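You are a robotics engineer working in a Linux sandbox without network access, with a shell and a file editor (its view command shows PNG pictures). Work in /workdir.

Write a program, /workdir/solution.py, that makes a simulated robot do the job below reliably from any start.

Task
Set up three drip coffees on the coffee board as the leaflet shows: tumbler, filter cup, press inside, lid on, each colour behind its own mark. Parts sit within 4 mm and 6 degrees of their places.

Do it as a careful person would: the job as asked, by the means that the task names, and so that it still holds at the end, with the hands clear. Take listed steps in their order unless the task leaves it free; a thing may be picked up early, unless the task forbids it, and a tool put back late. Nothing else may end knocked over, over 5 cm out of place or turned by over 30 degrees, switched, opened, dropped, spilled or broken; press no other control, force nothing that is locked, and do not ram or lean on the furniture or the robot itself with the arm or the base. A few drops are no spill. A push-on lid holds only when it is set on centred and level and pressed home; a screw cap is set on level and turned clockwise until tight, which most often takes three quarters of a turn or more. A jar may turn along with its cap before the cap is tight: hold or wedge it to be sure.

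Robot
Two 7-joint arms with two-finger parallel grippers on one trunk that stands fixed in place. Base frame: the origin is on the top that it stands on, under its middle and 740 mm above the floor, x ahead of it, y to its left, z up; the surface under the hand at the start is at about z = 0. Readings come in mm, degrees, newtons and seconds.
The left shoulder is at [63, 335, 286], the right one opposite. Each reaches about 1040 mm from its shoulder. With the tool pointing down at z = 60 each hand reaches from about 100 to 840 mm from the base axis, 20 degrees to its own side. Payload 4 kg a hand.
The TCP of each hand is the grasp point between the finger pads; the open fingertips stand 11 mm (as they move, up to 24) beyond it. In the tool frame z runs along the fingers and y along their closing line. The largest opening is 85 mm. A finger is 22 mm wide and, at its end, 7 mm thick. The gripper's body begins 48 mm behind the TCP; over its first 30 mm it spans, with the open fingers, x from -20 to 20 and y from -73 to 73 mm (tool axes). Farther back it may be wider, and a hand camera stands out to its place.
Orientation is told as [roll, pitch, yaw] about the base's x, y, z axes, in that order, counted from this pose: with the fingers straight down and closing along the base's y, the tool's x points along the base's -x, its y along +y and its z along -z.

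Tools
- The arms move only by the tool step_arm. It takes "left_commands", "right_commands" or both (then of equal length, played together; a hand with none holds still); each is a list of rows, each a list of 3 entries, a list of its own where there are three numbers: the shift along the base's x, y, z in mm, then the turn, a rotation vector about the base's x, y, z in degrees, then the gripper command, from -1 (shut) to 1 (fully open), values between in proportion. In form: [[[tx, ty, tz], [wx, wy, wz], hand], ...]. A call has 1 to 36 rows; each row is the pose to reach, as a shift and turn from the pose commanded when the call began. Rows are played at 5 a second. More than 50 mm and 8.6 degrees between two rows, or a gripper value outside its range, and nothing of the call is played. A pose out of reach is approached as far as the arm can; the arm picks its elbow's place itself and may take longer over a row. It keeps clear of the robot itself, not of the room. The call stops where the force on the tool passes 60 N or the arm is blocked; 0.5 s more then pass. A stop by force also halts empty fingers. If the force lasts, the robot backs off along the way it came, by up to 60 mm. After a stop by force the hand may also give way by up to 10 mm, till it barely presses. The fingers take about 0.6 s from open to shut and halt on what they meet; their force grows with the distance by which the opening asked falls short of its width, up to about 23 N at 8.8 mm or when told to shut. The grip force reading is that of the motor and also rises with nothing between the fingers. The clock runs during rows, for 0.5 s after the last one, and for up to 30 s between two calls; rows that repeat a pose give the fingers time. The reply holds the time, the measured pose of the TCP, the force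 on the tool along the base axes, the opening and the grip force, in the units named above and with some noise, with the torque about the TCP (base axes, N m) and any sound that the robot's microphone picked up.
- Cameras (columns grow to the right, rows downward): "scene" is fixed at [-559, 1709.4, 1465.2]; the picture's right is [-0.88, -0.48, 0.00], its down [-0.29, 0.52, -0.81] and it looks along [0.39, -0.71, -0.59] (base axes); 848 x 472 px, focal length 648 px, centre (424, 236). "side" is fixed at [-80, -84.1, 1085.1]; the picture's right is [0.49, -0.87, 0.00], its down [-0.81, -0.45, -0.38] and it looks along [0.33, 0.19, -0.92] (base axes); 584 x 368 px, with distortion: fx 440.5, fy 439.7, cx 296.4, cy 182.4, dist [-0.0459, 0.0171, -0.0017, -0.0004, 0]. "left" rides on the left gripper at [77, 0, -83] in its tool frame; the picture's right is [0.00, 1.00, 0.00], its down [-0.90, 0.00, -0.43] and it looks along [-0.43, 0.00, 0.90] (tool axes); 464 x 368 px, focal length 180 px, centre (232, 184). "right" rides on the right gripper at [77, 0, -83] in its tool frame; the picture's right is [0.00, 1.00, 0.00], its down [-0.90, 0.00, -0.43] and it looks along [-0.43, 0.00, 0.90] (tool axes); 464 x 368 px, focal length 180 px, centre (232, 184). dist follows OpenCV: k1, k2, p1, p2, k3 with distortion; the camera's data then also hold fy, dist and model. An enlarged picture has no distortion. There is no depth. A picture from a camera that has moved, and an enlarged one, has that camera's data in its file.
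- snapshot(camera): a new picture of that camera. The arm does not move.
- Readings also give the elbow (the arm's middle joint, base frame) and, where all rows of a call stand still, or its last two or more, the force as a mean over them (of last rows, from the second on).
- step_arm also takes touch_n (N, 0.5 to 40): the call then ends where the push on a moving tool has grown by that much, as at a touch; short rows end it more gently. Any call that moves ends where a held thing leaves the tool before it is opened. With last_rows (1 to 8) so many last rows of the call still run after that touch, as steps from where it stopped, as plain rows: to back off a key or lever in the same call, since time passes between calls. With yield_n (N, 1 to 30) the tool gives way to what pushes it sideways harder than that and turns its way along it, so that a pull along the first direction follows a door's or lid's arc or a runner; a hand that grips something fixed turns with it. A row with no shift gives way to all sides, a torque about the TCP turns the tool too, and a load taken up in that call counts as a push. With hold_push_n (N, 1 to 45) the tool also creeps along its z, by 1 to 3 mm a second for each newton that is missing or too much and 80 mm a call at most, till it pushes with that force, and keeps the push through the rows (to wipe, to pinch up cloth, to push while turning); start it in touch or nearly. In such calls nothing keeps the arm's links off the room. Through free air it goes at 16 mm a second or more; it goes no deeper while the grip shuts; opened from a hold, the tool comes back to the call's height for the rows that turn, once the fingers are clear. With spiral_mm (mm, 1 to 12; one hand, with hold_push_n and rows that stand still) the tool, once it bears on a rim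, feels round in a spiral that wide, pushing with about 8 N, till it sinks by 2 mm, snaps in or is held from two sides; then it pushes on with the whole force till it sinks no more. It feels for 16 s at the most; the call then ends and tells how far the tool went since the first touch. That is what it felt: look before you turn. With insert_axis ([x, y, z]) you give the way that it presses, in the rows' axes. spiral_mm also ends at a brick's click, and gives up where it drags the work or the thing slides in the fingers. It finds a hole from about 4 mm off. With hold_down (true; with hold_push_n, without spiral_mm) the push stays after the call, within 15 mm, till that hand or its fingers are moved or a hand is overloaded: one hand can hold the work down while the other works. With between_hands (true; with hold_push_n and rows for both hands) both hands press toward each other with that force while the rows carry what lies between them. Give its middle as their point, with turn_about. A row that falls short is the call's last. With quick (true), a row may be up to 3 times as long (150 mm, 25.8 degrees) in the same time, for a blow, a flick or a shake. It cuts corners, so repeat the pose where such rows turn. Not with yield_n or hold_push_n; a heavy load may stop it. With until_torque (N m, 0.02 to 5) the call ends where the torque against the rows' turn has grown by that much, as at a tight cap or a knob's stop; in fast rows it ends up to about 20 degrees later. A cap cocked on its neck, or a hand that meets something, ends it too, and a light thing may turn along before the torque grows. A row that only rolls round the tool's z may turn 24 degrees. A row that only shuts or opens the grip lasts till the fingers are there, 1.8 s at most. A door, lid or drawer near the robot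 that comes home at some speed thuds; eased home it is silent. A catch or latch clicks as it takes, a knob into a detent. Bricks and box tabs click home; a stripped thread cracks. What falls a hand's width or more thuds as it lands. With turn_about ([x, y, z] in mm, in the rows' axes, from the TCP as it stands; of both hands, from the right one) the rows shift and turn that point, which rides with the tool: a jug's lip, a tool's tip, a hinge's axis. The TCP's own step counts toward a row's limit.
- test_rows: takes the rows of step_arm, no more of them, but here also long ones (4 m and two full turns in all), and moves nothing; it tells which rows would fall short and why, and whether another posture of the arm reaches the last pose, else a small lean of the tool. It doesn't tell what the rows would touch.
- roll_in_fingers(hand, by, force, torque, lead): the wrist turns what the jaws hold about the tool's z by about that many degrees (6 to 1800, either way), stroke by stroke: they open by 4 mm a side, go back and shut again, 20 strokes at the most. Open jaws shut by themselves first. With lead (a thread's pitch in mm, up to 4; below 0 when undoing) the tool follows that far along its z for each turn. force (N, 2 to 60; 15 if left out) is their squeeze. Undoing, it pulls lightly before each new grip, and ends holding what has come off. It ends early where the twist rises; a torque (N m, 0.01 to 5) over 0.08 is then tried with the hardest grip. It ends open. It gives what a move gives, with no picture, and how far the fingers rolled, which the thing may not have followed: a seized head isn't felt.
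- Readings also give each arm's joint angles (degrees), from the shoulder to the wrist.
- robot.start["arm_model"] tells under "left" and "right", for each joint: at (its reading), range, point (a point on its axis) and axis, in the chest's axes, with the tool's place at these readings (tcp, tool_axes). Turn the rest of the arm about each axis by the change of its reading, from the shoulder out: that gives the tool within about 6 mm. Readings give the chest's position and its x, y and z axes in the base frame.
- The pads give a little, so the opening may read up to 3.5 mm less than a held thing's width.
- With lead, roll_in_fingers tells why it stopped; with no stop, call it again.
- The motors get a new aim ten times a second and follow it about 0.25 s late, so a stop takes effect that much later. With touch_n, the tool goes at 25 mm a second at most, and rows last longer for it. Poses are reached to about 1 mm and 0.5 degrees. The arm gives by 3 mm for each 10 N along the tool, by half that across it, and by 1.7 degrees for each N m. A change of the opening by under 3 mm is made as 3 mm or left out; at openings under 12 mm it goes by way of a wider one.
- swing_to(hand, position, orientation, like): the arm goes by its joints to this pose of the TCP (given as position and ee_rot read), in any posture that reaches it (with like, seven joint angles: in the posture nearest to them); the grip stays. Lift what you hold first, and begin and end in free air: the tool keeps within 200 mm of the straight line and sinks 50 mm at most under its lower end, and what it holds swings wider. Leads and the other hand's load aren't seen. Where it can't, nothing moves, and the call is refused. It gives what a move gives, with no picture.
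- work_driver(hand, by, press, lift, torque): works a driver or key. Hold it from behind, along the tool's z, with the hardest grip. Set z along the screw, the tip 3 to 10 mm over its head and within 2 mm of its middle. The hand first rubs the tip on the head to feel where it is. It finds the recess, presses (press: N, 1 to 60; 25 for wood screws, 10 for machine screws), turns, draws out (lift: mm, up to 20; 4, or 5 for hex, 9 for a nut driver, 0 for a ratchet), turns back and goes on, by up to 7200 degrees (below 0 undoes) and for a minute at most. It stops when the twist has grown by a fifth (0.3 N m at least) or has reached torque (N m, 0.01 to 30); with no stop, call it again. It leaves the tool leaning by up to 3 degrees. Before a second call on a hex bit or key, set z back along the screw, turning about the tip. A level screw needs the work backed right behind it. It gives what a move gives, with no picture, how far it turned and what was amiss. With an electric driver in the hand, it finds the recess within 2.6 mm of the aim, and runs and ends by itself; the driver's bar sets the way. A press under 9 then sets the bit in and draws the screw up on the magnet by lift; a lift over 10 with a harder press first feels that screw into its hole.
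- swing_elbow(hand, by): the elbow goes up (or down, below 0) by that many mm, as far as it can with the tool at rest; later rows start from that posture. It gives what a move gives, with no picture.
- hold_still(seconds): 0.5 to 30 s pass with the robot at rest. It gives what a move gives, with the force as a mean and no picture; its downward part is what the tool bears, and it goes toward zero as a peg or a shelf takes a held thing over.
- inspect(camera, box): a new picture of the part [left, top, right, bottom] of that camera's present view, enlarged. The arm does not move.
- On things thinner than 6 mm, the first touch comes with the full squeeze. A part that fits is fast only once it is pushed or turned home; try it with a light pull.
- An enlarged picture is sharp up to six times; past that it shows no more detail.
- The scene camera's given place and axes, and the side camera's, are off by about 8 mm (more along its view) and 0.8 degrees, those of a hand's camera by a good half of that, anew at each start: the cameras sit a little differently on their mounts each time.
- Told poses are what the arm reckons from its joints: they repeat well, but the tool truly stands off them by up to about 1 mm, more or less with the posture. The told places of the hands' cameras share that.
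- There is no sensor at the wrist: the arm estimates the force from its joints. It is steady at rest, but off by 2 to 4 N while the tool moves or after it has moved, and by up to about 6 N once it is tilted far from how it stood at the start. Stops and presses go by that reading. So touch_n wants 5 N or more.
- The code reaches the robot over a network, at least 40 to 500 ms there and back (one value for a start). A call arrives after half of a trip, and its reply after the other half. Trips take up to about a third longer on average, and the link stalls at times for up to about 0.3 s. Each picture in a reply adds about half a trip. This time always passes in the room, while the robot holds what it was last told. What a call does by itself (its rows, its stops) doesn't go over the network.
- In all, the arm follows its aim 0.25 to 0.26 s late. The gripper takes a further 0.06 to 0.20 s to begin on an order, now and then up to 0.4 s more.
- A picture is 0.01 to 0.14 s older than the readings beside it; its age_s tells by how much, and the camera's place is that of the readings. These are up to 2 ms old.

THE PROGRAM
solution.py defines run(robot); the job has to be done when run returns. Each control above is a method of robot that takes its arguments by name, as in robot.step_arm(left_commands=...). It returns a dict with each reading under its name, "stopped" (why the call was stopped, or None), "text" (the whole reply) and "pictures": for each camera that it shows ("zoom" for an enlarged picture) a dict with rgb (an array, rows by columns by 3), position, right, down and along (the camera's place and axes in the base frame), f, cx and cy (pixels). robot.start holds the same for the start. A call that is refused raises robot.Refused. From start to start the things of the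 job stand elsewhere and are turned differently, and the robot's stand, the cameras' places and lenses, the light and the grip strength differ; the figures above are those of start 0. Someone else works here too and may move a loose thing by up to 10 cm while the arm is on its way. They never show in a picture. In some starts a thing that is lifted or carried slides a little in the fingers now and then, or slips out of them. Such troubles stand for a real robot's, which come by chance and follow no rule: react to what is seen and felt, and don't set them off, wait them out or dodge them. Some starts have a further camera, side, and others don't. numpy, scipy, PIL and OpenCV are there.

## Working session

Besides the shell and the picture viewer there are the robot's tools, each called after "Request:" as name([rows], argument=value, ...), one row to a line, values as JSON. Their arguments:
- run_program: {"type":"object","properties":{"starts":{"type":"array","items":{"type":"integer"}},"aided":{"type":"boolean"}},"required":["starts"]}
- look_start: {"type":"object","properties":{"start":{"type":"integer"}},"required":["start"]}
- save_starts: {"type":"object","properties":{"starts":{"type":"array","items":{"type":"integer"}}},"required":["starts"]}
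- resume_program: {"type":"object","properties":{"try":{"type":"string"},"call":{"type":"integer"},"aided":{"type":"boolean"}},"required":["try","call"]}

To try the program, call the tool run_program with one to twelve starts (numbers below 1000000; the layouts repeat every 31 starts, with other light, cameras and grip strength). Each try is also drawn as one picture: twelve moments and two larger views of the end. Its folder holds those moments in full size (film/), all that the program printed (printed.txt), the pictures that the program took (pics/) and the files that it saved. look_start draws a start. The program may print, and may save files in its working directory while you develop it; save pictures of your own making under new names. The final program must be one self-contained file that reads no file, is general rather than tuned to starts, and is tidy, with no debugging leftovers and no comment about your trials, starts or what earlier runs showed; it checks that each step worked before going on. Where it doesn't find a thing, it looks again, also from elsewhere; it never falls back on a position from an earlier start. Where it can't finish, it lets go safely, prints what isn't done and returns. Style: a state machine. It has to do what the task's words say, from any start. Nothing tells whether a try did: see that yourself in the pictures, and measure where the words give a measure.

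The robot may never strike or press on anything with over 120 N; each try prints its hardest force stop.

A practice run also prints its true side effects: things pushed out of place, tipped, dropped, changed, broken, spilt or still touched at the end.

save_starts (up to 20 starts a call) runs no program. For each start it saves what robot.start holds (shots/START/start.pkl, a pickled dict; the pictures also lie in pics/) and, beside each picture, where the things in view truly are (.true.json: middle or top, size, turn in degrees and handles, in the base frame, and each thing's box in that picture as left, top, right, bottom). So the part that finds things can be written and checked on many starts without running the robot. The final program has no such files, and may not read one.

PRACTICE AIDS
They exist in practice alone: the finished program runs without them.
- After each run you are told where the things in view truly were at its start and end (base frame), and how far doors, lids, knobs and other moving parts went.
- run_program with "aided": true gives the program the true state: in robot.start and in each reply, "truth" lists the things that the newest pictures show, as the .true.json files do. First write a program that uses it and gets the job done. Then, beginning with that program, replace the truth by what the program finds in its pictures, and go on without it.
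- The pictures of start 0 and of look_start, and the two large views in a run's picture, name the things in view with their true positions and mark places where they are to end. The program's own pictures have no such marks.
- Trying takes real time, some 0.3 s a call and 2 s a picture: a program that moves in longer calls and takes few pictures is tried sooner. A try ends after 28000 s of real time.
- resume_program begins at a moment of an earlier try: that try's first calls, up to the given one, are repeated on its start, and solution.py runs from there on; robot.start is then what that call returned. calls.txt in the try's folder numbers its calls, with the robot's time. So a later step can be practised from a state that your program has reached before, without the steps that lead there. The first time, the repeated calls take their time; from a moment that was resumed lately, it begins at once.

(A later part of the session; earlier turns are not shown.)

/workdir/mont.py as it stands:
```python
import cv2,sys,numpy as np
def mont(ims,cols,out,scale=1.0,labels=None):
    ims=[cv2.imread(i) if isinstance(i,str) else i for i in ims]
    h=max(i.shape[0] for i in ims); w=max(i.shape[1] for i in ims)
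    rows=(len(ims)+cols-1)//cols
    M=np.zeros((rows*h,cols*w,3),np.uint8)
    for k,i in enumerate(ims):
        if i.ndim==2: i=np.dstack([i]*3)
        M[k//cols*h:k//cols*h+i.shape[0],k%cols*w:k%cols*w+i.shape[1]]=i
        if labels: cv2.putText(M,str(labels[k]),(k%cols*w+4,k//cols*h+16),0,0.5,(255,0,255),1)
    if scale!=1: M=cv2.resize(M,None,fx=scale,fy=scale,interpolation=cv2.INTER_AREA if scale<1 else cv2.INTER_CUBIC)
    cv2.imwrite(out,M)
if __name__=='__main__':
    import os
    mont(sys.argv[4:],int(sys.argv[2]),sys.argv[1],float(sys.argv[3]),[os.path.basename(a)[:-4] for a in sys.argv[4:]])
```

```bash
cd /workdir && cat src/g_job.py; cat src/dev.py 2>/dev/null || cat dev.py
```

```text
# -------------------------------------------------------------------- the job

FAST, CARRY, SLOW = 220.0, 130.0, 45.0  # mm a second
MOST_TROUBLES = 8


class Job:
    """The state machine: each state is a method that returns the next one."""

    def __init__(self, robot):
        self.robot = robot
        self.arms = [Arm(robot, "left"), Arm(robot, "right")]
        self.room = Room(self.arms)
        self.views = []                 # the newest wide pictures
        self.plan = None
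        self.lost = None                # where a part was last known to be
        self.troubles = 0
        self.searches = 0

    def run(self):
        state = self.survey
        while state is not None:
            try:
                state = state()
            except (Trouble, self.robot.Refused) as trouble:
                print(f"{state.__name__}: {trouble}")
                self.troubles += 1
                state = self.recover if self.troubles < MOST_TROUBLES else self.give_up

    # ---- eyes

    def view_of(self, arm, picture):
        view = View(picture, arm, self.arms)
        arm.aim = view.tool
        return view

    def snapshot(self, arm):
        return self.view_of(arm, self.robot.snapshot(camera=arm.name)["pictures"][arm.name])

    def zoom(self, arm, *balls):
        """An enlarged picture that holds these balls (centre, radius)."""
        points = np.concatenate([circle(c, axis, r, 0.0, 12)[0] for c, r in balls for axis in np.eye(3)])
        d = ((points - arm.position) @ arm.axes - LENS) @ LENS_AXES - arm.mount[:3]
        pixels = (d[:, :2] / np.maximum(d[:, 2:], 20.0) * arm.focal + arm.picture / 2).clip(0, arm.picture)
        half = arm.picture / 2 * np.clip(np.max(np.ptp(pixels, axis=0) / arm.picture), 1 / 6, 1.0)
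        centre = np.clip((pixels.min(0) + pixels.max(0)) / 2, half, arm.picture - half)
        box = np.r_[centre - half, centre + half].round(2).tolist()
        return self.view_of(arm, self.robot.inspect(camera=arm.name, box=box)["pictures"]["zoom"])

    def go_and_see(self, arm, point, height, turn=None):
        """Bring an arm's camera over a point."""
        if arm.asked < FULL_OPEN:
            arm.fingers(FULL_OPEN)
        for pose in self.room.viewpoints(arm, point, height, turn):
            if self.travel(arm, pose):
                return True
        return False

    def watch(self, point, radius, height=230.0, afresh=False):
        """An enlarged picture of a place, from where a hand stands or from over it."""
        for arm in self.arms:
            sight = unit(from_tool(arm.pose, LENS[None])[0] - point)
            if not afresh and in_view(arm.pose, point) and sight[2] > 0.85 and arm.pose[2] < height + 80:
                return self.zoom(arm, (point, radius))
        for arm in sorted(self.arms, key=lambda a: norm(a.shoulder - point)):
            if self.go_and_see(arm, point, height, -np.sign(arm.roll) * 70.0 if afresh else None):
                return self.zoom(arm, (point, radius))
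        raise Trouble("no hand can be brought over a place to look at it")

    def opaque(self, but=()):
        return [part for part in self.room.parts if part.kind is not TUMBLER and part not in but]

    # ---- moves

    def guarded(self, arm, stop):
        if arm.hold is not None and not self.holds(arm, stop):
            raise Trouble(f"the {arm.hold.part.name} left the fingers")
        if stop:
            raise Trouble(f"the {arm.name} arm was stopped: {stop}")

    @staticmethod
    def holds(arm, stop=None):
        return "left the tool" not in (stop or "") and abs(arm.opening - arm.hold.part.kind.width) < 4.5

    def travel(self, arm, goal, skip=(), alone=True):
        """Go to a pose by a clear way, with the other arm at rest.  False if there is none."""
        other = self.room.other(arm)
        if alone and norm(other.position - other.rest[:3]) > 15:
            self.park(other)
        arm.raise_elbow()
        opening = arm.opening if arm.hold else max(arm.opening, arm.asked)
        for legs in itertools.islice(self.room.ways(arm, arm.pose, goal, opening, hold=arm.hold, skip=skip), 4):
            if not legs or arm.reaches(legs):
                for leg in legs:
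                    self.guarded(arm, arm.follow(leg, CARRY if arm.hold else FAST))
                return norm(arm.position - goal[:3]) < 5
        return False

    def park(self, arm):
        if not self.travel(arm, arm.rest, alone=False):
            print(f"the {arm.name} arm finds no way to its place of rest")

    # ---- states

    def survey(self):
        """Look all round from high up, for the leaflet, the wall and the board."""
        room = self.room
        for arm in self.arms:
            high = arm.polar(arm.pose)
            high[2] = OVERHEAD + 10
            for radius in (high[1], min(high[1], 420.0 - 50.0 * min(self.searches, 3))):
                high[1] = radius
                self.guarded(arm, arm.follow(arm.sweep(arm.polar(arm.pose), high), FAST))
        self.views = []
        for arm in self.arms:
            place = arm.polar(arm.pose)
            for turn in sorted((-45.0, -135.0, -225.0, -315.0), key=lambda t: abs(t - place[3])):
                self.guarded(arm, arm.follow(arm.sweep(arm.polar(arm.pose), np.r_[place[:3], turn, 0.0]), FAST))
                self.views.append(self.snapshot(arm))
            measure_wood(arm, self.views)
        room.leaflet, room.board = find_leaflet(self.views), find_board(self.views)
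        if room.leaflet is None or room.board is None:
            self.searches += 1
            return self.survey if self.searches < 4 else self.give_up
        room.wall = find_wall(self.views, room.leaflet)
        for arm in self.arms:
            arm.rest = room.choose_rest(arm)
        return self.calibrate

    def calibrate(self):
        """Find on the board how each camera sits on its hand, and read the marks."""
        room = self.room
        for arm in self.arms:
            views, side = [], np.sign(arm.roll)
            for roll, height in ((115, 250.0), (40, 150.0), (-40, 240.0), (-115, 160.0)):
                centre = at_height(room.board, BOARD_TOP)
                if self.go_and_see(arm, centre, height, side * roll):
                    views.append(self.zoom(arm, (centre, 125.0)))
            mount, board, scores = calibrate(views, room.board) if len(views) > 2 else (None, None, [0])
            print("DEV calibrate", arm.name, np.round(mount, 2).tolist(), board, np.round(scores, 2).tolist())
            if min(scores) < 0.5:
                raise Trouble(f"the {arm.name} camera does not agree with itself about the board")
            arm.mount, room.board = mount, board
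        room.marks = read_marks(views, room.board)
        if sorted(room.marks) != sorted(COLOURS):
            room.marks = None
            raise Trouble("the marks cannot be read")
        for view in self.views:
            view.mount = view.arm.mount
        return self.find_parts

    def find_parts(self):
        """Look closely at everything that stands on the table and is not known yet."""
        room = self.room
        blobs, table = find_blobs(self.views, room)
        room.table = table if room.table is None else room.table
        for blob in sorted(blobs, key=lambda b: -bearing(b)):
            if any(norm(part.foot[:2] - blob[:2]) < part.kind.radius + 12 for part in room.parts):
                continue
            for afresh in (False, True):
                view = self.watch(at_height(blob, 30.0), 85.0, afresh=afresh)
                part = identify(view, blob, 36.0, hiders=self.opaque())
                if part is not None:
                    break
            print("DEV blob", blob, part and (part.name, part.foot))
            if part is not None and all(norm(p.foot[:2] - part.foot[:2]) > 30 for p in room.parts):
                room.parts.append(part)
        return self.choose

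    def search(self):
        """Take new wide pictures, first of where a part was last, then of the whole table."""
        room = self.room
        self.searches += 1
        if self.searches > 5:
            return self.give_up
        places = [self.lost] if self.lost is not None else [
            arm.shoulder + heading(bearing(at_height(room.board, 0) - arm.shoulder) + np.sign(arm.shoulder[1]) * turn)
            * (270.0 + 40.0 * (self.searches % 4)) for arm in self.arms for turn in (10, 65)]
        self.views, self.lost = [], None
        for place in places:
            for arm in sorted(self.arms, key=lambda a: norm(a.shoulder - place)):
                side = np.sign(arm.roll)
                seen = [self.snapshot(arm) for roll in (75, -75)
                        if self.go_and_see(arm, at_height(place, 0.0), 290.0, side * roll)]
                self.views += seen
                if seen:
                    break
        return self.find_parts

    def choose(self):
        """Plan the next step of the leaflet."""
        room = self.room
        for kind in ORDER:
            slots = [i for i in range(3) if all(part.kind is not kind for part in room.stack(i))]
            if slots:
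                break
        else:
            return self.inspect
        jobs = [(part, slot) for slot in slots for part in room.parts if part.kind is kind and part.slot is None
                and (not kind.coloured or part.colour == room.marks[slot])]
        if not jobs:
            return self.search
        for planner, (part, slot) in itertools.product((room.plan, room.plan_by_stages), jobs):
            self.plan = planner(part, room.slot(slot, kind.seat), slot)
            if self.plan is not None:
                return self.approach
        raise Trouble(f"no clear way to bring a {kind.name} to the board")

    def sees_part(self, view, part, reach):
        """Update a loose part's place from a view; forget the part if it is not there."""
        found = identify(view, part.foot, reach, [part.kind], self.opaque([part]))
        if found is None or found.colour != part.colour:
            self.room.parts.remove(part)
            self.lost = part.foot
            print(f"the {part.name} is not where it was")
            return False
        part.foot = found.foot
        return True

    def approach(self):
        """Hover over the part and measure it."""
        arm, hold = self.plan.arm, self.plan.hold
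        part, planned = hold.part, hold.part.foot
        arm.asked = part.kind.wide
        if not self.travel(arm, self.room.taking(hold, self.plan.yaw)[0]):
            raise Trouble(f"no way to the {part.name}")
        if not self.sees_part(self.zoom(arm, (part.middle, part.kind.radius + 30)), part, 16.0):
            return self.search
        return self.take if norm(part.foot - planned) < 6 else self.choose

    def take(self):
        """Go down round the part, check that it is between the fingers, grip and lift it."""
        arm, hold = self.plan.arm, self.plan.hold
        part = hold.part
        hover, grasp = self.room.taking(hold, self.plan.yaw)
        self.guarded(arm, arm.follow(np.array([moved(hover, -10 * UP), grasp]), 100.0, touch_n=12))
        view = self.zoom(arm, (part.middle, part.kind.radius + 22))
        found, score = locate(view, part.kind, part.foot, 8.0)
        print("DEV take", part.name, arm.name, part.foot, found.foot - part.foot, round(score, 2), view.tool[0] - grasp[:3])
        if score < 0.4 or norm(found.foot - part.foot) > 3.5:
            self.guarded(arm, arm.line(hover, SLOW))
            print(f"the {part.name} is not between the fingers")
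            return self.approach
        tcp, axes = view.tool
        arm.fingers(0.0)
        arm.hold = Hold(part, (part.foot - tcp) @ axes * [1, 0, 1], hold.axis)
        if not self.holds(arm):
            arm.hold = None
            raise Trouble(f"the fingers closed to {arm.opening} mm, not on the {part.name}")
        self.guarded(arm, arm.line(moved(grasp, 30.0 * UP), SLOW))
        return self.carry

    def carry(self):
        """Bring the part to where its place is in sight."""
        plan, arm = self.plan, self.plan.arm
        costs = self.room.setting_costs(arm, arm.hold, plan.foot, plan.slot, resting=True)
        turning = np.abs(arm.posture(arm.hold.pose(plan.foot, YAWS))["roll"] - arm.roll) / 400
        for i in np.argsort(costs + turning)[:5]:
            plan.yaw = YAWS[i]
            if np.isfinite(costs[i]) and self.travel(arm, self.room.setting(arm.hold, plan.foot, plan.yaw)[0]):
                return self.align
        raise Trouble(f"no way to carry the {arm.hold.part.name} on")

    def held_ball(self, arm):
        hold = arm.hold
        middle = hold.foot + hold.axis * hold.part.kind.height / 2
        return arm.position + arm.axes @ middle, hold.part.kind.radius + 16

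    def check_hold(self, view):
        """Measure the part in the fingers; returns how far its foot has moved there."""
        arm = view.arm
        hold, score = measure_hold(view, arm.hold)
        print("DEV hold", hold.part.name, hold.foot - arm.hold.foot, round(hold.lean - arm.hold.lean, 1), round(score, 2))
        if score < 0.4:
            raise Trouble(f"the {hold.part.name} cannot be made out in the fingers")
        change, arm.hold = norm(hold.foot - arm.hold.foot), hold
        return change

    def align(self):
        """Measure the place and the part in the fingers, and bring one over the other."""
        room, plan, arm = self.room, self.plan, self.plan.arm
        kind = arm.hold.part.kind
        mouth = plan.foot + UP * kind.entry
        view = self.zoom(arm, self.held_ball(arm), (mouth, 95.0 if kind is TUMBLER else 42.0))
        self.check_hold(view)
        if plan.slot is not None:
            tcp, axes = view.tool
            load = Part(kind, None, tcp + axes @ arm.hold.foot, axes @ arm.hold.axis)
            if kind is TUMBLER:
                board, score = measure_board(view, room.board, [load] + [p for p in room.parts if p is not arm.hold.part])
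                print("DEV board", board - room.board, round(score, 2))
                if score < 0.5:
                    raise Trouble("the board is not where it was")
                room.move_board(board)
                foot = room.slot(plan.slot, kind.seat)
            else:
                under = room.stack(plan.slot)[0 if kind is CUP else 1]
                found, score = locate(view, under.kind, under.foot, 8.0, [load])
                print("DEV under", under.name, found.foot - under.foot, found.foot - room.slot(plan.slot, under.kind.seat), round(score, 2))
                if score < 0.35:
                    raise Trouble(f"the {under.name} is not where it was")
                under.foot = found.foot
                foot = at_height(found.foot, kind.seat)
            plan.foot = foot
        _, over, _ = room.setting(arm.hold, plan.foot, plan.yaw)
        self.guarded(arm, arm.follow(np.array([moved(over, 22.0 * UP), moved(over, 8.0 * UP), over]), 70.0))
        return self.set_down

    def set_down(self):
        """Lower the part till it is felt to bear at the height of its seat, and let it go."""
        room, plan, arm = self.room, self.plan, self.plan.arm
        part = arm.hold.part
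        for _ in range(4):
            view = self.zoom(arm, self.held_ball(arm))
            self.check_hold(view)
            _, over, down = room.setting(arm.hold, plan.foot, plan.yaw)
            off = view.tool[0] - over[:3]
            if norm(off) > 2.5:
                self.guarded(arm, arm.line(over, SLOW))
                continue
            stop = arm.follow(np.array([moved(over, -4.0 * UP), moved(down, 9.0 * UP)]), 25.0, touch_n=7)
            stop = stop or arm.line(moved(down, -4.0 * UP), 7.0, touch_n=6)
            high = arm.position[2] - down[2]
            print("DEV down", part.name, off, arm.position - down[:3], arm.force, bool(stop))
            if not self.holds(arm, stop):
                raise Trouble(f"the {part.name} left the fingers")
            if high < 3.0:
                return self.let_go
            print(f"the {part.name} bears {high:.1f} mm too high")
            self.guarded(arm, arm.line(over, SLOW))
        raise Trouble(f"the {part.name} does not go into its place")

    def let_go(self):
        plan, arm = self.plan, self.plan.arm
        part, arm.hold = arm.hold.part, None
        part.foot, part.slot = plan.foot, plan.slot
        arm.fingers(part.kind.release)
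        here = pose_from(*arm.aim)
        self.guarded(arm, arm.line(moved(here, 70.0 * UP), 70.0))
        return self.check

    def check(self):
        """See that the part sits in its place."""
        arm, part = self.plan.arm, self.plan.hold.part
        view = self.zoom(arm, (part.middle, part.kind.radius + 22))
        found, score = measure_seat(view, part, self.opaque([part]))
        print("DEV seat", part.name, found.foot - part.foot, round(found.tilt, 1), round(score, 2))
        return self.choose

    def inspect(self):
        return self.finish

    def recover(self):
        """Get the hands free and up after a trouble."""
        for arm in self.arms:
            if arm.hold is not None and self.holds(arm):
                part = arm.hold.part
                self.guarded(arm, arm.line(moved(arm.pose, UP * (part.kind.entry + 15)), SLOW))
                for spot in self.room.free_spots(part)[:30]:
                    if np.isfinite(self.room.setting_costs(arm, arm.hold, spot, None, resting=True)).any():
                        self.plan.foot, self.plan.slot = spot, None
                        return self.carry
                return self.give_up
            if arm.hold is not None:
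                self.room.parts.remove(arm.hold.part)
                self.lost, arm.hold = arm.position, None
            if arm.pose[2] < 120:
                arm.fingers(max(arm.opening, self.plan.hold.part.kind.wide))
                arm.line(moved(arm.pose, 80.0 * UP), SLOW)
        if self.room.board is None:
            return self.survey
        if self.room.marks is None:
            return self.calibrate
        return self.search if self.lost is not None else self.choose

    def give_up(self):
        print("giving up")
        return self.finish

    def finish(self):
        for arm in self.arms:
            if arm.rest is not None:
                self.park(arm)
        return None


def run(robot):
    Job(robot).run()

# ---- development wrapper: logs every picture with the arms' state
import pickle as _pk, time as _tm
_LOG = []
_TAG = ['']
_ARMS = []
class _Robot:
    def __init__(s, r):
        s._r = r; s.start = r.start; s.Refused = r.Refused; s.truth = r.start.get('truth'); s.state = {k: v for k, v in r.start.items() if k not in ('pictures', 'text', 'truth')}
        s.pictures = 0; s.calls = 0
        _LOG.append(dict(tag='start', st=dict(s.state), truth=s.truth))
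    def __getattr__(s, name):
        def call(**kw):
            r = getattr(s._r, name)(**kw); s.calls += 1
            s.state.update({k: v for k, v in r.items() if k.startswith(('left_', 'right_', 'time_s'))})
            if r.get('truth'): s.truth = r['truth']
            if name == 'test_rows' and 'fall short' in r['text']: print('DEV test', r['text'][:260])
            if r.get('stopped'): print('   . stop', s.calls, r['time_s'], r['stopped'][:110], r['left_position'], r['right_position'], [l for l in r['text'].split('\n') if 'sound' in l or 'heard' in l])
            for c, p in (r.get('pictures') or {}).items():
                s.pictures += 1
                q = {k: v for k, v in p.items() if k != 'rgb'}; q['png'] = cv2.imencode('.png', p['rgb'])[1]
                import inspect as _i
                tag = '<'.join(f.function for f in _i.stack(0)[1:6])
                _LOG.append(dict(tag=tag, note=_TAG[0], camera=kw.get('camera'), call=s.calls, pic=q, truth=r.get('truth'),
                                 st={k: v for k, v in s.state.items() if k != 'arm_model'}, mounts={a.name: a.mount.copy() for a in _ARMS},
                                 holds={a.name: (a.hold.part.kind.name, a.hold.foot.copy(), a.hold.axis.copy()) for a in _ARMS if a.hold}))
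            return r
        return call
_run = run
_print = print
_OUT = []
_R = []
def print(*a):
    line = ' '.join(str(x) for x in a)
    _OUT.append(f"[{_R[0].calls if _R else 0} {_R[0].state.get('time_s') if _R else 0}] " + line)
    if not line.startswith(('DEV', '   . stop')): _print(_OUT[-1][:200])
_init = Arm.__init__
def _arm_init(self, *a):
    _init(self, *a); _ARMS.append(self)
Arm.__init__ = _arm_init
def run(robot):
    np.set_printoptions(precision=1, suppress=True, linewidth=170)
    r = _Robot(robot); _R[:] = [r]; t0 = _tm.process_time()
    try:
        _run(r)
    finally:
        print('dev: calls', r.calls, 'pictures', r.pictures, 'robot time', r.state.get('time_s'), 'cpu', round(_tm.process_time() - t0))
        open('dev.txt', 'w').write('\n'.join(_OUT) + '\n')
        _pk.dump(_LOG, open('log.pkl', 'wb'))
```

```bash
cd /workdir && cat src/d_view.py src/e_find.py src/f_fit.py
```

```text
# --------------------------------------------------------------- the pictures


class View:
    """A picture from a hand's camera, with the robot as it stood then."""

    def __init__(self, picture, arm, arms):
        self.rgb = cv2.GaussianBlur(picture["rgb"].astype(np.float32), (0, 0), 0.8)
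        self.arm, self.mount, self.opening = arm, arm.mount, arm.opening
        self.told = (np.array(picture["position"]),
                     np.column_stack([picture["right"], picture["down"], picture["along"]]))
        self.f, self.centre = picture["f"], np.array([picture["cx"], picture["cy"]])
        rods = [rod for a in arms for rod in a.rods()[:3 if a is arm else 5]] + list(MAST)
        self.robot = np.array([[*(a + (b - a) * t), r] for a, b, r in rods
                               for t in np.linspace(0, 1, 2 + int(norm(b - a) / r))])

    def camera(self, mount=None):
        """The camera's true place and axes."""
        mount = self.mount if mount is None else mount
        position, axes = self.told
        return position + axes @ mount[:3], axes @ Rotation.from_rotvec(mount[3:], degrees=True).as_matrix()

    @property
    def tool(self):
        """The TCP and the tool's axes, as the camera's told place gives them."""
        axes = self.told[1] @ LENS_AXES.T
        return self.told[0] - axes @ LENS, axes

    @property
    def tones(self):
        """Redness, yellowness and brightness of each pixel, against those of the table's wood."""
        r, g, b = np.moveaxis(np.log(self.rgb + 4.0), -1, 0)
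        return np.stack([r - g, g - b, (r + g + b) / 3], -1) - self.arm.wood.astype(np.float32)

    def project(self, points, mount=None):
        position, axes = self.camera(mount)
        d = (points - position) @ axes
        return d[..., :2] / np.maximum(d[..., 2:], 1.0) * self.f + self.centre

    def scale(self, point):
        """Pixels to the millimetre at a point."""
        position, axes = self.camera()
        return self.f / max((point - position) @ axes[:, 2], 1.0)

    def inside(self, pixels, margin=2.0):
        return ((pixels > margin) & (pixels < np.array(self.rgb.shape[1::-1]) - margin)).all(-1)

    def sample(self, pixels, image=None):
        image = self.rgb if image is None else image
        flat = (pixels.reshape(-1, 2) - 0.5).clip(-5, 5000).astype(np.float32)
        rows = np.resize(flat, (1 + len(flat) // 1000, 1000, 2))
        values = cv2.remap(image, rows, None, cv2.INTER_LINEAR, borderMode=cv2.BORDER_REPLICATE)
        return values.reshape(-1, *image.shape[2:])[:len(flat)].reshape(pixels.shape[:-1] + image.shape[2:])

    def sees(self, points, parts=()):
        """Whether points lie in the picture and are not hidden by the robot or these parts."""
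        position, _ = self.camera()
        seen = self.inside(self.project(points))
        rays = position - points[seen]
        length = norm(rays)[:, None]
        hidden = self.behind_hand(points[seen])
        along = np.clip(-(rays / length) @ (self.robot[:, :3] - position).T, 0, length)
        hidden |= (norm(self.robot[:, :3] - position) ** 2 - along ** 2 < self.robot[:, 3] ** 2).any(-1)
        for part in parts:
            close = rod_gap(part.middle, points[seen], position) < 60
            steps = points[seen][close, None] + (rays / length)[close, None] * np.arange(3.0, 220.0, 3.0)[:, None]
            hidden[close] |= within(steps, part).any(-1)
        seen[seen] = ~hidden
        return seen

    def masked(self, image):
        """An image of this view, set to zero where the robot is and along its border."""
        position, axes = self.camera()
        height, width = image.shape
        pixels = grid(np.arange(2, height, 4), np.arange(2, width, 4))[:, ::-1]
        rays = unit(np.column_stack([(pixels - self.centre) / self.f, np.ones(len(pixels))]) @ axes.T)
        free = self.sees(position + rays * (position[2] / np.maximum(-rays[:, 2:], 0.3)))
        free = cv2.resize(free.reshape(len(range(2, height, 4)), -1).astype(np.float32), (width, height))
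        return np.pad((image * (free > 0.9))[1:-1, 1:-1], 1).astype(np.float32)

    def behind_hand(self, points):
        tcp, axes = self.tool
        eye = (self.camera()[0] - tcp) @ axes
        rays = (points - tcp) @ axes - eye
        rays = np.where(np.abs(rays) < 1e-6, 1e-6, rays)
        pad, tip = self.opening / 2, fingertip(self.opening)
        boxes = [((-12.5, pad - 1.0, tip - 45), (12.5, pad + 15.5, tip + 2)),
                 ((-21.0, pad + 3.0, tip - 62), (21.0, pad + 36.0, tip - 36)),
                 ((-21.0, 0.4 * pad + 8.0, -60), (21.0, pad + 42.0, tip - 50)),
                 ((-21.0, 0.0, -80), (21.0, 60.0, -48)), ((-38.0, 0.0, -140), (38.0, 40.0, -66))]
        hidden = np.zeros(len(points), bool)
        for (low, high), side in itertools.product(boxes, (1, -1)):
            t = (np.array([low, high])[:, None] * [1, side, 1] - eye) / rays
            enter, leave = t.min(0).max(-1), t.max(0).min(-1)
            hidden |= (enter < leave) & (enter < 1) & (leave > 0)
        return hidden


# ----------------------------------------------------------- finding the room


def is_wood(tones):
    return (np.abs(tones[..., 0]) < 0.085) & (np.abs(tones[..., 1] - 0.02) < 0.2)


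def is_grey(tones):
    return (np.abs(tones[..., 0] + 0.24) < 0.11) & (tones[..., 1] < -0.22)


def colour_of(tones):
    """The colour that most of these tones show."""
    redness, yellowness = np.median(tones.reshape(-1, 3), 0)[:2]
    return "red" if redness > 0.28 and yellowness < 0.1 else "gold" if yellowness > -0.08 else "silver"


def measure_wood(arm, views):
    arm.wood = np.zeros(3)
    tones = np.concatenate([view.tones[:240:3, ::3].reshape(-1, 3) for view in views if view.arm is arm])
    wood = np.array([0.24, 0.44, 0.0])
    for spread in (0.15, 0.1, 0.06):
        like = (np.abs(tones - wood)[:, :2] < [spread, 1.6 * spread]).all(-1)
        wood = np.median(tones[like], 0) if like.any() else wood
    arm.wood = wood


def best_frame(maps, frames, steps, probes, weights):
    """The level frame whose weighted probes gather most from the maps of the views."""
    for shrink in (2.0, 5.0, 12.0, None):
        scores = np.concatenate([
            sum(view.sample(view.project(points), image) @ weights for view, image in maps)
            for points in (to_base(some, probes) for some in np.array_split(frames, 1 + len(frames) // 4000))])
        best = frames[scores.argmax()]
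        if shrink is None:
            return best, scores.max()
        frames = best + grid(*[np.arange(-3, 4)] * 3) * steps / shrink


def find_leaflet(views):
    """The leaflet's frame, from the pale slanted face."""
    def face(across, up):
        return np.column_stack([across, LEAFLET_RUN * up - LEAFLET_HALF[1], LEAFLET_TOP * up])

    inner = face(*grid(np.linspace(-195, 195, 9), np.linspace(0.05, 0.95, 5)).T)
    outer = np.vstack([face(*grid([-228, 228], np.linspace(0.05, 0.95, 7)).T),
                       face(*grid(np.linspace(-195, 195, 9), [1.07]).T),
                       at_height(grid(np.linspace(-195, 195, 13), [-LEAFLET_HALF[1] - 16]), 0.0)])
    maps = [(v, v.masked(np.where(is_grey(t), t[..., 2] > 0.0, -1.0))) for v in views for t in [v.tones]]
    frames = grid(np.arange(150, 1000, 30), np.arange(-900, 901, 30), np.arange(-60, 61, 10))
    frames[:, 2] += bearing(frames) - 90.0
    frames = frames[np.abs(norm(frames[:, :2]) - 700) < 330]
    frame, score = best_frame(maps, frames, np.array([30, 30, 10]), np.vstack([inner, outer]),
                              np.r_[np.full(len(inner), 1 / len(inner)), np.full(len(outer), -1 / len(outer))])
    return frame if score > 1.5 else None


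def find_wall(views, leaflet):
    """Bearing and distance of the table's edge behind the leaflet."""
    maps = [(v, v.masked(is_wood(t) - 1.0 * (t[..., 0] < -0.36))) for v in views for t in [v.tones]]
    back, angle = grid(np.arange(70, 420, 8), leaflet[2] + 90.0 + np.arange(-30, 31, 1.5)).T
    frames = np.column_stack([leaflet[:2] + back[:, None] * heading(angle)[:, :2], angle])
    probes = at_height(grid([-14, 14], np.arange(-900, 901, 20)), 0.0)
    frame, _ = best_frame(maps, frames, np.array([8, 8, 1.5]), probes, -np.sign(probes[:, 0]))
    return frame[2], float(frame[:2] @ heading(frame[2])[:2])


def find_board(views, near=None):
    """The board's rough frame, from its dark top and the side that bears the marks."""
    inner = grid(np.linspace(-158, 158, 9), [-20, 20, 44])
    inner = np.vstack([inner, grid([-158, -52, 52, 158], [-44])])
    outer = np.vstack([grid(np.linspace(-158, 158, 9), [-74, 74]), grid([-189, 189], np.linspace(-44, 44, 5))])
    tones = [view.tones for view in views]
    maps = [(v, v.masked(np.where(is_grey(t) & (t[..., 2] < 0.2), 1.0, -1.0))) for v, t in zip(views, tones)]
    frames = (grid(np.arange(0, 750, 20), np.arange(-650, 651, 20), np.arange(0, 180, 10)) if near is None
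              else near + grid(np.arange(-120, 121, 12), np.arange(-120, 121, 12), np.arange(-42, 43, 6)))
    frame, score = best_frame(maps, frames, np.array([20, 20, 10]), at_height(np.vstack([inner, outer]), BOARD_TOP),
                              np.r_[np.full(len(inner), 1 / len(inner)), np.full(len(outer), -1 / len(outer))])
    marked = [(v, v.masked(1.0 * ((t[..., 0] > 0.25) | is_grey(t) & (t[..., 2] > 0.25)))) for v, t in zip(views, tones)]
    strip = at_height(grid(np.arange(-135, 136, 5), np.arange(-53, -24, 4)), BOARD_TOP)
    sides = [frame, frame + [0, 0, 180]]
    counts = [sum(v.sample(v.project(to_base(side, strip)), image).sum() for v, image in marked) for side in sides]
    return sides[int(np.argmax(counts))] if score > 0.9 and max(counts) > 2 * min(counts) + 10 else None


def find_blobs(views, room):
    """Places on the table where something stands, and a polygon round the bare wood."""
    xs, ys = np.arange(-60, 1050, 5.0), np.arange(-1000, 1000, 5.0)
    points = at_height(grid(xs, ys), 12.0)
    foreign, weight = np.zeros((2, len(points)))
    for view in views:
        eye = view.camera()[0]
        sight = view.sample(view.project(points), view.masked(np.where(is_wood(view.tones), -1.0, 1.0)))
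        trust = np.abs(sight) * ((eye[2] - 12.0) / norm(points - eye)) ** 4
        if room.leaflet is not None:
            trust *= np.all([room.leaflet_gap(points + (eye - points) * z / eye[2]) > 8 for z in range(0, 260, 25)], 0)
        for part in room.parts:
            if part.slot is not None:
                trust *= rod_gap(part.middle, points, eye) > part.kind.radius + 14
        foreign += trust * (sight > 0)
        weight += trust
    known = (weight > 0.04).reshape(len(xs), -1)
    share = (foreign / np.maximum(weight, 1e-6)).reshape(known.shape)
    wood = known & (share < 0.4)
    patches, _ = ndimage.label(ndimage.binary_opening(wood, iterations=2))
    largest = patches == 1 + np.bincount(patches.ravel())[1:].argmax() if patches.any() else known
    table = cv2.convexHull(points[largest.ravel(), :2].astype(np.float32))
    fixed = np.minimum(room.gap(points + 5.0 * UP, room.parts),
                       np.min([norm(points - a.shoulder * [1, 1, 0]) - 55 for a in room.arms], 0))
    depth = ndimage.gaussian_filter(5.0 * ndimage.distance_transform_edt(
        known & (share > 0.6) & (fixed.reshape(known.shape) > 4)), 1.0)
    peaks = ((depth == ndimage.maximum_filter(depth, 7)) & (depth > 8) & (depth < 55)).ravel()
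    blobs = []
    for i in sorted(np.flatnonzero(peaks), key=lambda i: -depth.flat[i]):
        if cv2.pointPolygonTest(table, points[i, :2], True) > 12 and all(norm(points[i] - b) > 42 for b in blobs):
            blobs.append(points[i])
    return blobs, table


# ------------------------------------------------------ measuring by outlines


def contrast(view, points, normals, looks):
    """How clearly the picture shows an edge of the given look at each point."""
    pixel = 1.0 / view.scale(points.reshape(-1, 3).mean(0))
    thin = np.isin(looks, ("line", "groove", "holes"))
    gap = np.where(thin, max(1.6, 1.6 * pixel), max(0.5, pixel))[:, None] * normals
    inner, middle, outer = (view.sample(view.project(points + k * gap)) for k in (-1, 0, 1))
    return np.select([looks == "line", thin, looks == "rise", looks == "fall"],
                     [3.0 * (middle - np.maximum(inner, outer))[..., 2],
                      2.0 * (np.minimum(inner, outer) - middle).max(-1),
                      1.5 * (outer - inner).max(-1), 2.0 * (inner - outer)[..., 2]],
                     norm(outer - inner)) / (middle.max(-1) + 60.0)


def edges(view, points, normals, looks, reach):
    """The pixels of the clearest edge within reach of each point, and which are clear."""
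    offsets = np.linspace(-reach, reach, 2 * int(reach / 0.2) + 1)
    profile = ndimage.gaussian_filter1d(
        contrast(view, points + offsets[:, None, None] * normals, normals, looks), 1.0, axis=0)
    peaks = (profile[1:-1] >= profile[:-2]) & (profile[1:-1] > profile[2:])
    nearness = 1 - 0.5 * (offsets[1:-1, None] / reach) ** 2
    best, each = np.where(peaks, profile[1:-1] * nearness, -1).argmax(0) + 1, np.arange(len(points))
    before, top, after = (profile[best + k, each] for k in (-1, 0, 1))
    shift = offsets[best] + (offsets[1] - offsets[0]) * 0.5 * np.clip(
        (before - after) / np.minimum(before - 2 * top + after, -1e-9), -1, 1)
    return view.project(points + shift[:, None] * normals), peaks.any(0) & (top > np.where(looks == "holes", 0.2, 0.06))


def fit(views, model, start, expected, spread, reaches, hiders=lambda x: ()):
    """Fit a model to the edges in the views.

    The model gives points, outward normals, tangents, looks and the camera's mount for its
    parameters, which should lie within spread of those expected.  Returns the parameters and,
    for each view and point, whether it lies on an edge (not a number where it is hidden).
    """
    x = np.array(start, float)
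    for reach in reaches:
        points, normals, tangents, looks, mount = model(x)
        found = []
        for view in views:
            view.mount = view.mount if mount is None else mount
            seen = view.sees(points, hiders(x)) & view.inside(view.project(points), 6.0)
            pixels, clear = edges(view, points, normals, looks, reach)
            along = unit(view.project(points + 0.1 * tangents) - view.project(points))
            found.append((view, seen, seen & clear, pixels, along[:, ::-1] * [1, -1] / view.scale(points.mean(0))))

        def misses(x):
            points, *_, mount = model(x)
            return [dot(view.project(points, mount) - pixels, across) for view, _, _, pixels, across in found]

        def residuals(x):
            miss = np.concatenate([m[good] for m, (_, _, good, _, _) in zip(misses(x), found)]) / (0.12 * reach)
            return np.concatenate([np.sign(miss) * np.sqrt(np.log1p(miss ** 2)), (x - expected) / spread])

        x = least_squares(residuals, x, x_scale=spread, max_nfev=25).x
    return x, np.array([np.where(seen & (good | (looks != "holes")), good & (np.abs(miss) < 0.6), np.nan)
                        for miss, (_, seen, good, _, _) in zip(misses(x), found)])


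def support(hits):
    """The share of the visible outline that lies on edges; small if little of it is visible."""
    return float(np.nansum(hits) / max(np.isfinite(hits).sum(), 25))


def board_outline():
    """Points on the edges of the board's top, its marks and its recesses, with their normals."""
    points, normals = [], []
    for middle, half, counts in [(np.zeros(2), BOARD_HALF, (24, 10))] + [(m, MARK_HALF, (12, 5)) for m in MARKS]:
        for axis, side in itertools.product((0, 1), (-1, 1)):
            normal = side * np.eye(2)[1 - axis]
            for share in np.linspace(-0.85, 0.85, counts[axis]):
                points.append(middle + half * (normal + share * np.eye(2)[axis]))
                normals.append(normal)
    for middle, angle in itertools.product(RECESSES, np.arange(0.0, 360.0, 10.0)):
        normals.append(heading(angle)[:2])
        points.append(middle + RECESS_RADIUS * normals[-1])
    return at_height(points, BOARD_TOP), at_height(normals, 0.0)


BOARD_POINTS, BOARD_NORMALS = board_outline()


def board_model(frame, mount=None):
    normals = to_base([0.0, 0.0, frame[2]], BOARD_NORMALS)
    return to_base(frame, BOARD_POINTS), normals, np.cross(UP, normals), np.full(len(normals), "step"), mount


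def snap_board(view, frame, reach, hiders=()):
    """The frame near this one at which most of the board's outline lies on edges."""
    seen = view.sees(to_base(frame, BOARD_POINTS), hiders)
    for step in (reach / 8, reach / 24):
        frames = frame + grid(np.arange(-8, 9), np.arange(-8, 9), np.arange(-4, 5)) * step * [1, 1, 0.4]
        normals = to_base(frames * [0, 0, 1], BOARD_NORMALS[seen])
        clear = contrast(view, to_base(frames, BOARD_POINTS[seen]), normals, np.full(seen.sum(), "step"))
        frame = frames[np.minimum(clear, 0.3).sum(-1).argmax()]
    return frame


def measure_board(view, frame, hiders=()):
    """The board's frame in one view, and how well it is borne out."""
    frame, hits = fit([view], board_model, snap_board(view, frame, 12.0, hiders), frame, np.array([9.0, 9.0, 3.0]),
                      (2.5, 1.5), lambda x: hiders)
    return frame, support(hits) if np.isfinite(hits).sum() > 60 else 0.0


def calibrate(views, frame):
    """The camera's mount and the board's frame from several views of the board."""
    spread = np.array([8.0, 8.0, 8.0, 0.8, 0.8, 0.8, 20.0, 20.0, 5.0])
    x = np.r_[np.zeros(6), frame]
    frames = [snap_board(view, frame, 24.0) for view in views]
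    targets = [view.project(to_base(f, BOARD_POINTS[::9])) for view, f in zip(views, frames)]

    def misses(y):
        points = to_base(y[6:], BOARD_POINTS[::9])
        return np.concatenate([((view.project(points, y[:6]) - target) / view.scale(points[0]))[view.inside(target)]
                               .ravel() for view, target in zip(views, targets)] + [(y - x) / spread])

    rough = least_squares(misses, x, loss="soft_l1").x
    x, hits = fit(views, lambda y: board_model(y[6:], y[:6]), rough, x, spread, (7.0, 5.0, 3.0, 2.0, 1.5))
    return x[:6], x[6:], [support(h) for h in hits]


def part_model(kind, foot, axis):
    counts = [72 if radius > 10 else 24 for radius, _, _ in kind.rings]
    rings = [circle(foot, axis, radius, height, n) for (radius, height, _), n in zip(kind.rings, counts)]
    points, normals = (np.concatenate(column, -2) for column in zip(*rings))
    tangents = np.cross(np.asarray(axis)[..., None, :], normals)
    return points, normals, tangents, np.repeat([look for _, _, look in kind.rings], counts), None


def measure_part(view, kind, place, offsets, spread, hiders=()):
    """Find a part whose foot and axis are place(x), with x expected within spread of zero.

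    The offsets are searched first.  Returns x and how well it is borne out.
    """
    def opaque(x):
        return [p for p in (*hiders, Part(kind, None, *place(x))) if p.kind is not TUMBLER]

    points, normals, _, looks, _ = part_model(kind, *place(offsets))
    seen = view.sees(part_model(kind, *place(0 * spread))[0], opaque(0 * spread))
    if seen.sum() < 15:
        return 0 * spread, 0.0
    clear = contrast(view, points[:, seen], np.broadcast_to(normals, points.shape)[:, seen], looks[seen])
    merit = np.clip(clear / 0.35, 0.0, 1.0).mean(-1) - 0.03 * np.sqrt(1 + norm(offsets / spread) ** 2)
    x, hits = fit([view], lambda x: part_model(kind, *place(x)), offsets[merit.argmax()], 0 * spread, spread,
                  (1.6, 1.0, 0.8), opaque)
    return x, support(hits)


def locate(view, kind, guess, reach, hiders=()):
    """An upright part of this kind near a foot, and how well it is borne out."""
    steps = np.arange(-reach, reach + 0.1, 1.0 if reach < 25 else 1.5)
    x, score = measure_part(view, kind, lambda x: (guess + at_height(x, 0.0), UP), grid(steps, steps),
                            np.array([reach, reach]), hiders)
    part = Part(kind, None, guess + at_height(x, 0.0))
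    part.colour = part_colour(view, part)
    return part, score


def patch(view, part, radii, height):
    """The tones on circles round a part's axis, where they can be seen."""
    points = np.concatenate([circle(part.foot, part.axis, r, height, 24)[0] for r in radii])
    seen = view.sees(points, [part] if part.kind is not TUMBLER else ())
    return view.sample(view.project(points[seen] if seen.any() else points), view.tones)


def part_colour(view, part):
    if not part.kind.coloured:
        return None
    return colour_of(patch(view, part, (32, 34, 36), 9.0) if part.kind is CUP else patch(view, part, (19, 23, 27), 10.0))


def likeness(view, part):
    """How far the tones inside a part's outline are those of its kind, from 0 to 1."""
    if part.kind is TUMBLER:
        milk = patch(view, part, (5, 11, 17), 23.0)
        return np.mean((milk[:, 0] < -0.1) & (milk[:, 1] > -0.36) & (milk[:, 2] > -0.45))
    if part.kind is CUP:
        return np.mean(patch(view, part, (8, 15, 21), 66.1)[:, 2] < -0.25)
    if part.kind is PRESS:
        return np.mean(patch(view, part, (12, 17, 22), 4.1)[:, 0] < -0.1)
    knob, disc = patch(view, part, (1, 3, 5), 30.1), patch(view, part, (19, 23, 27), 10.0)
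    return min(np.mean((knob[:, 2] < 0.0) & (knob[:, 0] < 0.1)), np.mean(~is_wood(disc)))


def identify(view, guess, reach, kinds=ORDER, hiders=()):
    """The upright part that stands near a place on the table, or None."""
    found = [(score * likeness(view, part), part)
             for part, score in (locate(view, kind, at_height(guess, 0.0), reach, hiders) for kind in kinds)]
    score, part = max(found, key=lambda f: f[0])
    return part if score > 0.45 else None


def measure_hold(view, hold):
    """How a part sits in the fingers now, and how well that is borne out."""
    tcp, axes = view.tool
    kind = hold.part.kind

    def in_tool(x):
        lean = np.radians(hold.lean + x[..., 3:])
        axis = np.sin(lean) * [1, 0, 0] - np.cos(lean) * UP
        return (hold.foot + kind.pinch * hold.axis) * [1, 0, 1] + x[..., :3] - kind.pinch * axis, axis

    def place(x):
        foot, axis = in_tool(x)
        return tcp + foot @ axes.T, axis @ axes.T

    offsets = grid(np.arange(-7, 7.1, 1.0), [0], np.arange(-4.5, 14, 1.5), np.arange(-12, 12.1, 3.0))
    x, score = measure_part(view, kind, place, offsets, np.array([2.0, 0.4, 2.0, 2.0]))
    return Hold(hold.part, *in_tool(x)), score


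def measure_seat(view, part, hiders=()):
    """A part in its stack with its height and tilt left free, and how well it is borne out."""
    def place(x):
        return part.foot + x[..., :3], unit(UP + np.radians(at_height(x[..., 3:], 0.0)))

    offsets = grid(np.arange(-6, 6.1), np.arange(-6, 6.1), [0, 3, 6], [-6, 0, 6], [-6, 0, 6])
    x, score = measure_part(view, part.kind, place, offsets, np.array([3.0, 3.0, 1.5, 2.0, 2.0]), hiders)
    return Part(part.kind, part.colour, *place(x), part.slot), score


def read_marks(views, board):
    """The colour of each mark on the board."""
    colours = []
    for middle in MARKS:
        points = to_base(board, at_height(middle + grid(np.arange(-18, 19, 6), (-4, 0, 4)), BOARD_TOP))
        colours.append(colour_of(np.concatenate(
            [view.sample(view.project(points), view.tones)[view.sees(points)] for view in views] + [np.zeros((1, 3))])))
    return colours
```

```bash
cd /workdir && ls runs/ runs/010_start22 && cat runs/010_start22/dev.txt | cut -c1-330 | head -70; cat lib.py
```

```text
runs/:
003_start0
004_start22
005_start0
006_start0
007_start0
008_start0
008_start1
008_start13
008_start14
008_start2
008_start20
008_start22
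008_start3
008_start4
008_start5
008_start6
008_start9
009_start0
010_start1
010_start13
010_start2
010_start20
010_start22
010_start26
010_start4
010_start9

runs/010_start22:
calls.txt
dev.txt
film
film.png
log.pkl
pics
printed.txt
solution.py
[41 68.2] DEV calibrate left [-1.31, -6.45, 6.23, 0.49, 0.13, -0.65] [ 341.3 -252.9   61. ] [1.0, 0.98, 1.0, 0.98]
[42 72.1] the left arm finds no way to its place of rest
[43 72.1] DEV test right hand would fall short: row 22, 23, 24, 25, 26, 27, 28, 29, 30 (row 22: the arm would meet the other arm; short by 5.0 mm and 0.0 degrees; no clear posture reaches the last pose from here)
[44 72.1] DEV test right hand would fall short: row 22, 23, 24, 25, 26, 27, 28, 29, 30 (row 22: the arm would meet the other arm; short by 16.0 mm and 1.0 degrees; no clear posture reaches the last pose from here)
[45 72.1] DEV test right hand would fall short: row 21, 22, 23, 24, 25, 26, 27, 28, 29, 30 (row 21: the arm would meet the other arm; short by 8.0 mm and 0.0 degrees; no clear posture reaches the last pose from here)
[46 72.1] DEV test right hand would fall short: row 26, 27, 28, 29, 30 (row 26: the arm would meet the other arm; short by 5.0 mm and 0.0 degrees; no clear posture reaches the last pose from here)
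[46 72.1] the left arm finds no way to its place of rest
[47 72.1] DEV test right hand would fall short: row 28, 29, 30 (row 28: the arm would meet the other arm; short by 9.0 mm and 0.0 degrees; no clear posture reaches the last pose from here; it does with the tool turned by [0.0, -30.0, 0.0] degrees about the base axes)
[48 72.1] DEV test right hand would fall short: row 27, 28, 29, 30 (row 27: the arm would meet the other arm; short by 5.0 mm and 0.0 degrees; no clear posture reaches the last pose from here; it does with the tool turned by [0.0, -30.0, 0.0] degrees about the base axes)
[49 72.1] DEV test right hand would fall short: row 26, 27, 28, 29, 30 (row 26: the arm would meet the other arm; short by 8.0 mm and 0.0 degrees; no clear posture reaches the last pose from here; it does with the tool turned by [0.0, -30.0, 0.0] degrees about the base axes)
[49 72.1] the left arm finds no way to its place of rest
[50 72.1] DEV test right hand would fall short: row 28, 29, 30 (row 28: the arm would meet the other arm; short by 9.0 mm and 0.0 degrees; no clear posture reaches the last pose from here; it does with the tool turned by [0.0, -15.0, 0.0] degrees about the base axes)
[51 72.1] DEV test right hand would fall short: row 28, 29, 30 (row 28: the arm would meet the other arm; short by 27.0 mm and 0.0 degrees; no clear posture reaches the last pose from here; it does with the tool turned by [0.0, -15.0, 0.0] degrees about the base axes)
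[52 72.1] DEV test right hand would fall short: row 22, 23, 26, 27, 28, 29, 30 (row 22: the arm would meet the other arm; short by 4.0 mm and 0.0 degrees; no clear posture reaches the last pose from here; it does with the tool turned by [0.0, -15.0, 0.0] degrees about the base a
[52 72.1] the left arm finds no way to its place of rest
[52 72.1] the left arm finds no way to its place of rest
[57 81.8] the left arm finds no way to its place of rest
[58 81.8] DEV test right hand would fall short: row 5, 6, 7, 8, 9, 10, 11, 12, 13, 14, 15, 16, 17, 18, 19, 20, 21, 22, 23, 24 (row 5: the arm would meet the other arm; short by 4.0 mm and 6.0 degrees; another posture of the arm reaches the last pose)
[59 81.8] DEV test right hand would fall short: row 8, 9, 10, 11, 12, 13, 14, 15, 16, 17, 18, 19, 20, 21, 22, 23, 24, 25, 26, 27, 28, 29, 30 (row 8: the arm would meet the other arm; short by 5.0 mm and 7.0 degrees; another posture of the arm reaches the last pose)
[60 81.8] DEV test right hand would fall short: row 7, 8, 9, 10, 11, 12, 13, 14, 15, 16, 17, 18, 19, 20, 21, 22, 23, 24, 25, 26, 27, 28, 29, 30 (row 7: the arm would meet the other arm; short by 3.0 mm and 4.0 degrees; another posture of the arm reaches the last pose)
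[61 81.8] DEV test right hand would fall short: row 14, 15, 16, 17, 18, 19, 20 (row 14: the arm would meet the other arm; short by 3.0 mm and 2.0 degrees; another posture of the arm reaches the last pose)
[61 81.8] the left arm finds no way to its place of rest
[61 81.8] the left arm finds no way to its place of rest
[65 88.1] the left arm finds no way to its place of rest
[69 93.4] the left arm finds no way to its place of rest
[70 93.4] DEV test right hand would fall short: row 5, 6, 7, 8, 9, 10, 11, 12, 13, 14, 15, 16, 17, 18, 19, 20, 21, 22, 23, 24 (row 5: the arm would meet the other arm; short by 4.0 mm and 4.0 degrees; no clear posture reaches the last pose from here; it does with the tool turned
[71 93.4] DEV test right hand would fall short: row 7, 8, 9, 10, 11, 12, 13, 14, 15, 16, 17, 18, 19, 20, 21, 22, 23, 24, 25, 26, 27, 28, 29, 30 (row 7: the arm would meet the other arm; short by 7.0 mm and 6.0 degrees; no clear posture reaches the last pose from here; it does wi
[72 93.4] DEV test right hand would fall short: row 8, 9, 10, 11, 12, 13, 14, 15, 16, 17, 18, 19, 20, 21, 22, 23, 24, 25, 26, 27, 28, 29, 30 (row 8: the arm would meet the other arm; short by 7.0 mm and 7.0 degrees; no clear posture reaches the last pose from here; it does with 
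[73 93.4] DEV test right hand would fall short: row 17, 18, 19, 20, 21, 22, 23, 24, 25, 26, 27 (row 17: the arm would meet the other arm; short by 4.0 mm and 1.0 degrees; no clear posture reaches the last pose from here; it does with the tool turned by [4.0, 14.0, 0.0] degrees a
[73 93.4] the left arm finds no way to its place of rest
[73 93.4] the left arm finds no way to its place of rest
[74 93.4] DEV test right hand would fall short: row 25, 26, 27, 28, 29, 30 (row 25: the arm would meet the other arm; short by 7.0 mm and 0.0 degrees; no clear posture reaches the last pose from here; it does with the tool turned by [4.0, 14.0, 0.0] degrees about the base axes)
[75 93.4] DEV test right hand would fall short: row 25, 26, 27, 28, 29, 30 (row 25: the arm would meet the other arm; short by 17.0 mm and 0.0 degrees; no clear posture reaches the last pose from here; it does with the tool turned by [4.0, 14.0, 0.0] degrees about the base axes)
[76 93.4] DEV test right hand would fall short: row 20, 21, 22, 23, 24, 25, 26, 27, 28, 29, 30 (row 20: the arm would meet the other arm; short by 4.0 mm and 3.0 degrees; no clear posture reaches the last pose from here; it does with the tool turned by [4.0, 14.0, 0.0] degrees a
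[77 93.4] DEV test right hand would fall short: row 19, 20, 21, 22, 23, 24, 25, 26, 27, 28, 29, 30 (row 19: the arm would meet the other arm; short by 9.0 mm and 5.0 degrees; no clear posture reaches the last pose from here; it does with the tool turned by [4.0, 14.0, 0.0] degre
[77 93.4] the left arm finds no way to its place of rest
[77 93.4] the left arm finds no way to its place of rest
[82 102.5] DEV calibrate right [0.0, 0.0, 0.0, 0.0, 0.0, 0.0] [ 341.3 -252.9   61. ] [0.0, 0.0, 0.0, 0.0]
[82 102.5] calibrate: the right camera does not agree with itself about the board
[82 102.5] the right arm finds no way to its place of rest
[82 102.5] the right arm finds no way to its place of rest
[82 102.5] the right arm finds no way to its place of rest
[82 102.5] the right arm finds no way to its place of rest
[82 102.5] the right arm finds no way to its place of rest
[82 102.5] the right arm finds no way to its place of rest
[82 102.5] the right arm finds no way to its place of rest
[82 102.5] the right arm finds no way to its place of rest
[82 102.5] the right arm finds no way to its place of rest
[82 102.5] the right arm finds no way to its place of rest
[82 102.5] the right arm finds no way to its place of rest
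[82 102.5] the right arm finds no way to its place of rest
[82 102.5] the right arm finds no way to its place of rest
[86 111.9] the right arm finds no way to its place of rest
[89 116.5]    . stop 89 116.5 stopped in row 5 (left hand): the arm was blocked (hand on the other arm); the commanded pose is now the measu [344.8, -167.2, 169.8] [351.1, -352.9, 161.7] []
[89 116.5] calibrate: the left arm was stopped: stopped in row 5 (left hand): the arm was blocked (hand on the other arm); the commanded pose is now the measured one
[89 116.5] the right arm finds no way to its place of rest
[90 117.8] the right arm finds no way to its place of rest
[91 119.5] the right arm finds no way to its place of rest
[92 120.7] the right arm finds no way to its place of rest
[93 121.8] the right arm finds no way to its place of rest
[94 123.0] the right arm finds no way to its place of rest
[95 124.1] the right arm finds no way to its place of rest
[96 125.2] the right arm finds no way to its place of rest
[97 126.4] the right arm finds no way to its place of rest
[98 127.7] the right arm finds no way to its place of rest
[99 128.8] the right arm finds no way to its place of rest
[100 129.9] the right arm finds no way to its place of rest
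[101 131.0] the right arm finds no way to its place of rest
[107 137.3] the right arm finds no way to its place of rest
[107 137.3] the right arm finds no way to its place of rest
import pickle,json,glob,time,sys,os
from mont import mont
_src=''.join(open(f'/workdir/src/{n}.py').read() for n in('a_head','b_arm','c_room','d_view','e_find','f_fit') if os.path.exists(f'/workdir/src/{n}.py'))
exec(compile(_src,'/tmp/all.py','exec')); open('/tmp/all.py','w').write(_src)
np.set_printoptions(precision=1,suppress=True,linewidth=170)
class Rb: pass
def load(run):
    L=pickle.load(open(f'/workdir/runs/{run}/log.pkl','rb'))
    rb=Rb(); rb.start=L[0]['st']; arms=[Arm(rb,'left'),Arm(rb,'right')]
    V=[]
    for l in L[1:]:
        if l['camera'] not in('left','right'): continue
        for a in arms: a.read(l['st'])
        pic=dict(l['pic']); pic['rgb']=cv2.imdecode(pic['png'],1)
        v=View(pic,arms[l['camera']=='right'],arms); v.log=l; V.append(v)
    return arms,V,L
def truth_of(L):
    T={}
    for l in L[:9]:
        for t in l['truth'] or []: T[(t['name'],tuple(t['centre']))]=t
    return list(T.values())
def bgr(v): return v.rgb[...,::-1].astype('u1').copy()

def draw(v,P,col=(255,0,255),im=None,hide=()):
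    im=bgr(v) if im is None else im
    ok=v.sees(P,hide)
    for u in v.project(P[ok]): cv2.circle(im,tuple(np.int32((u-.5)*16)),8,col,-1,cv2.LINE_AA,4)
    return im
```

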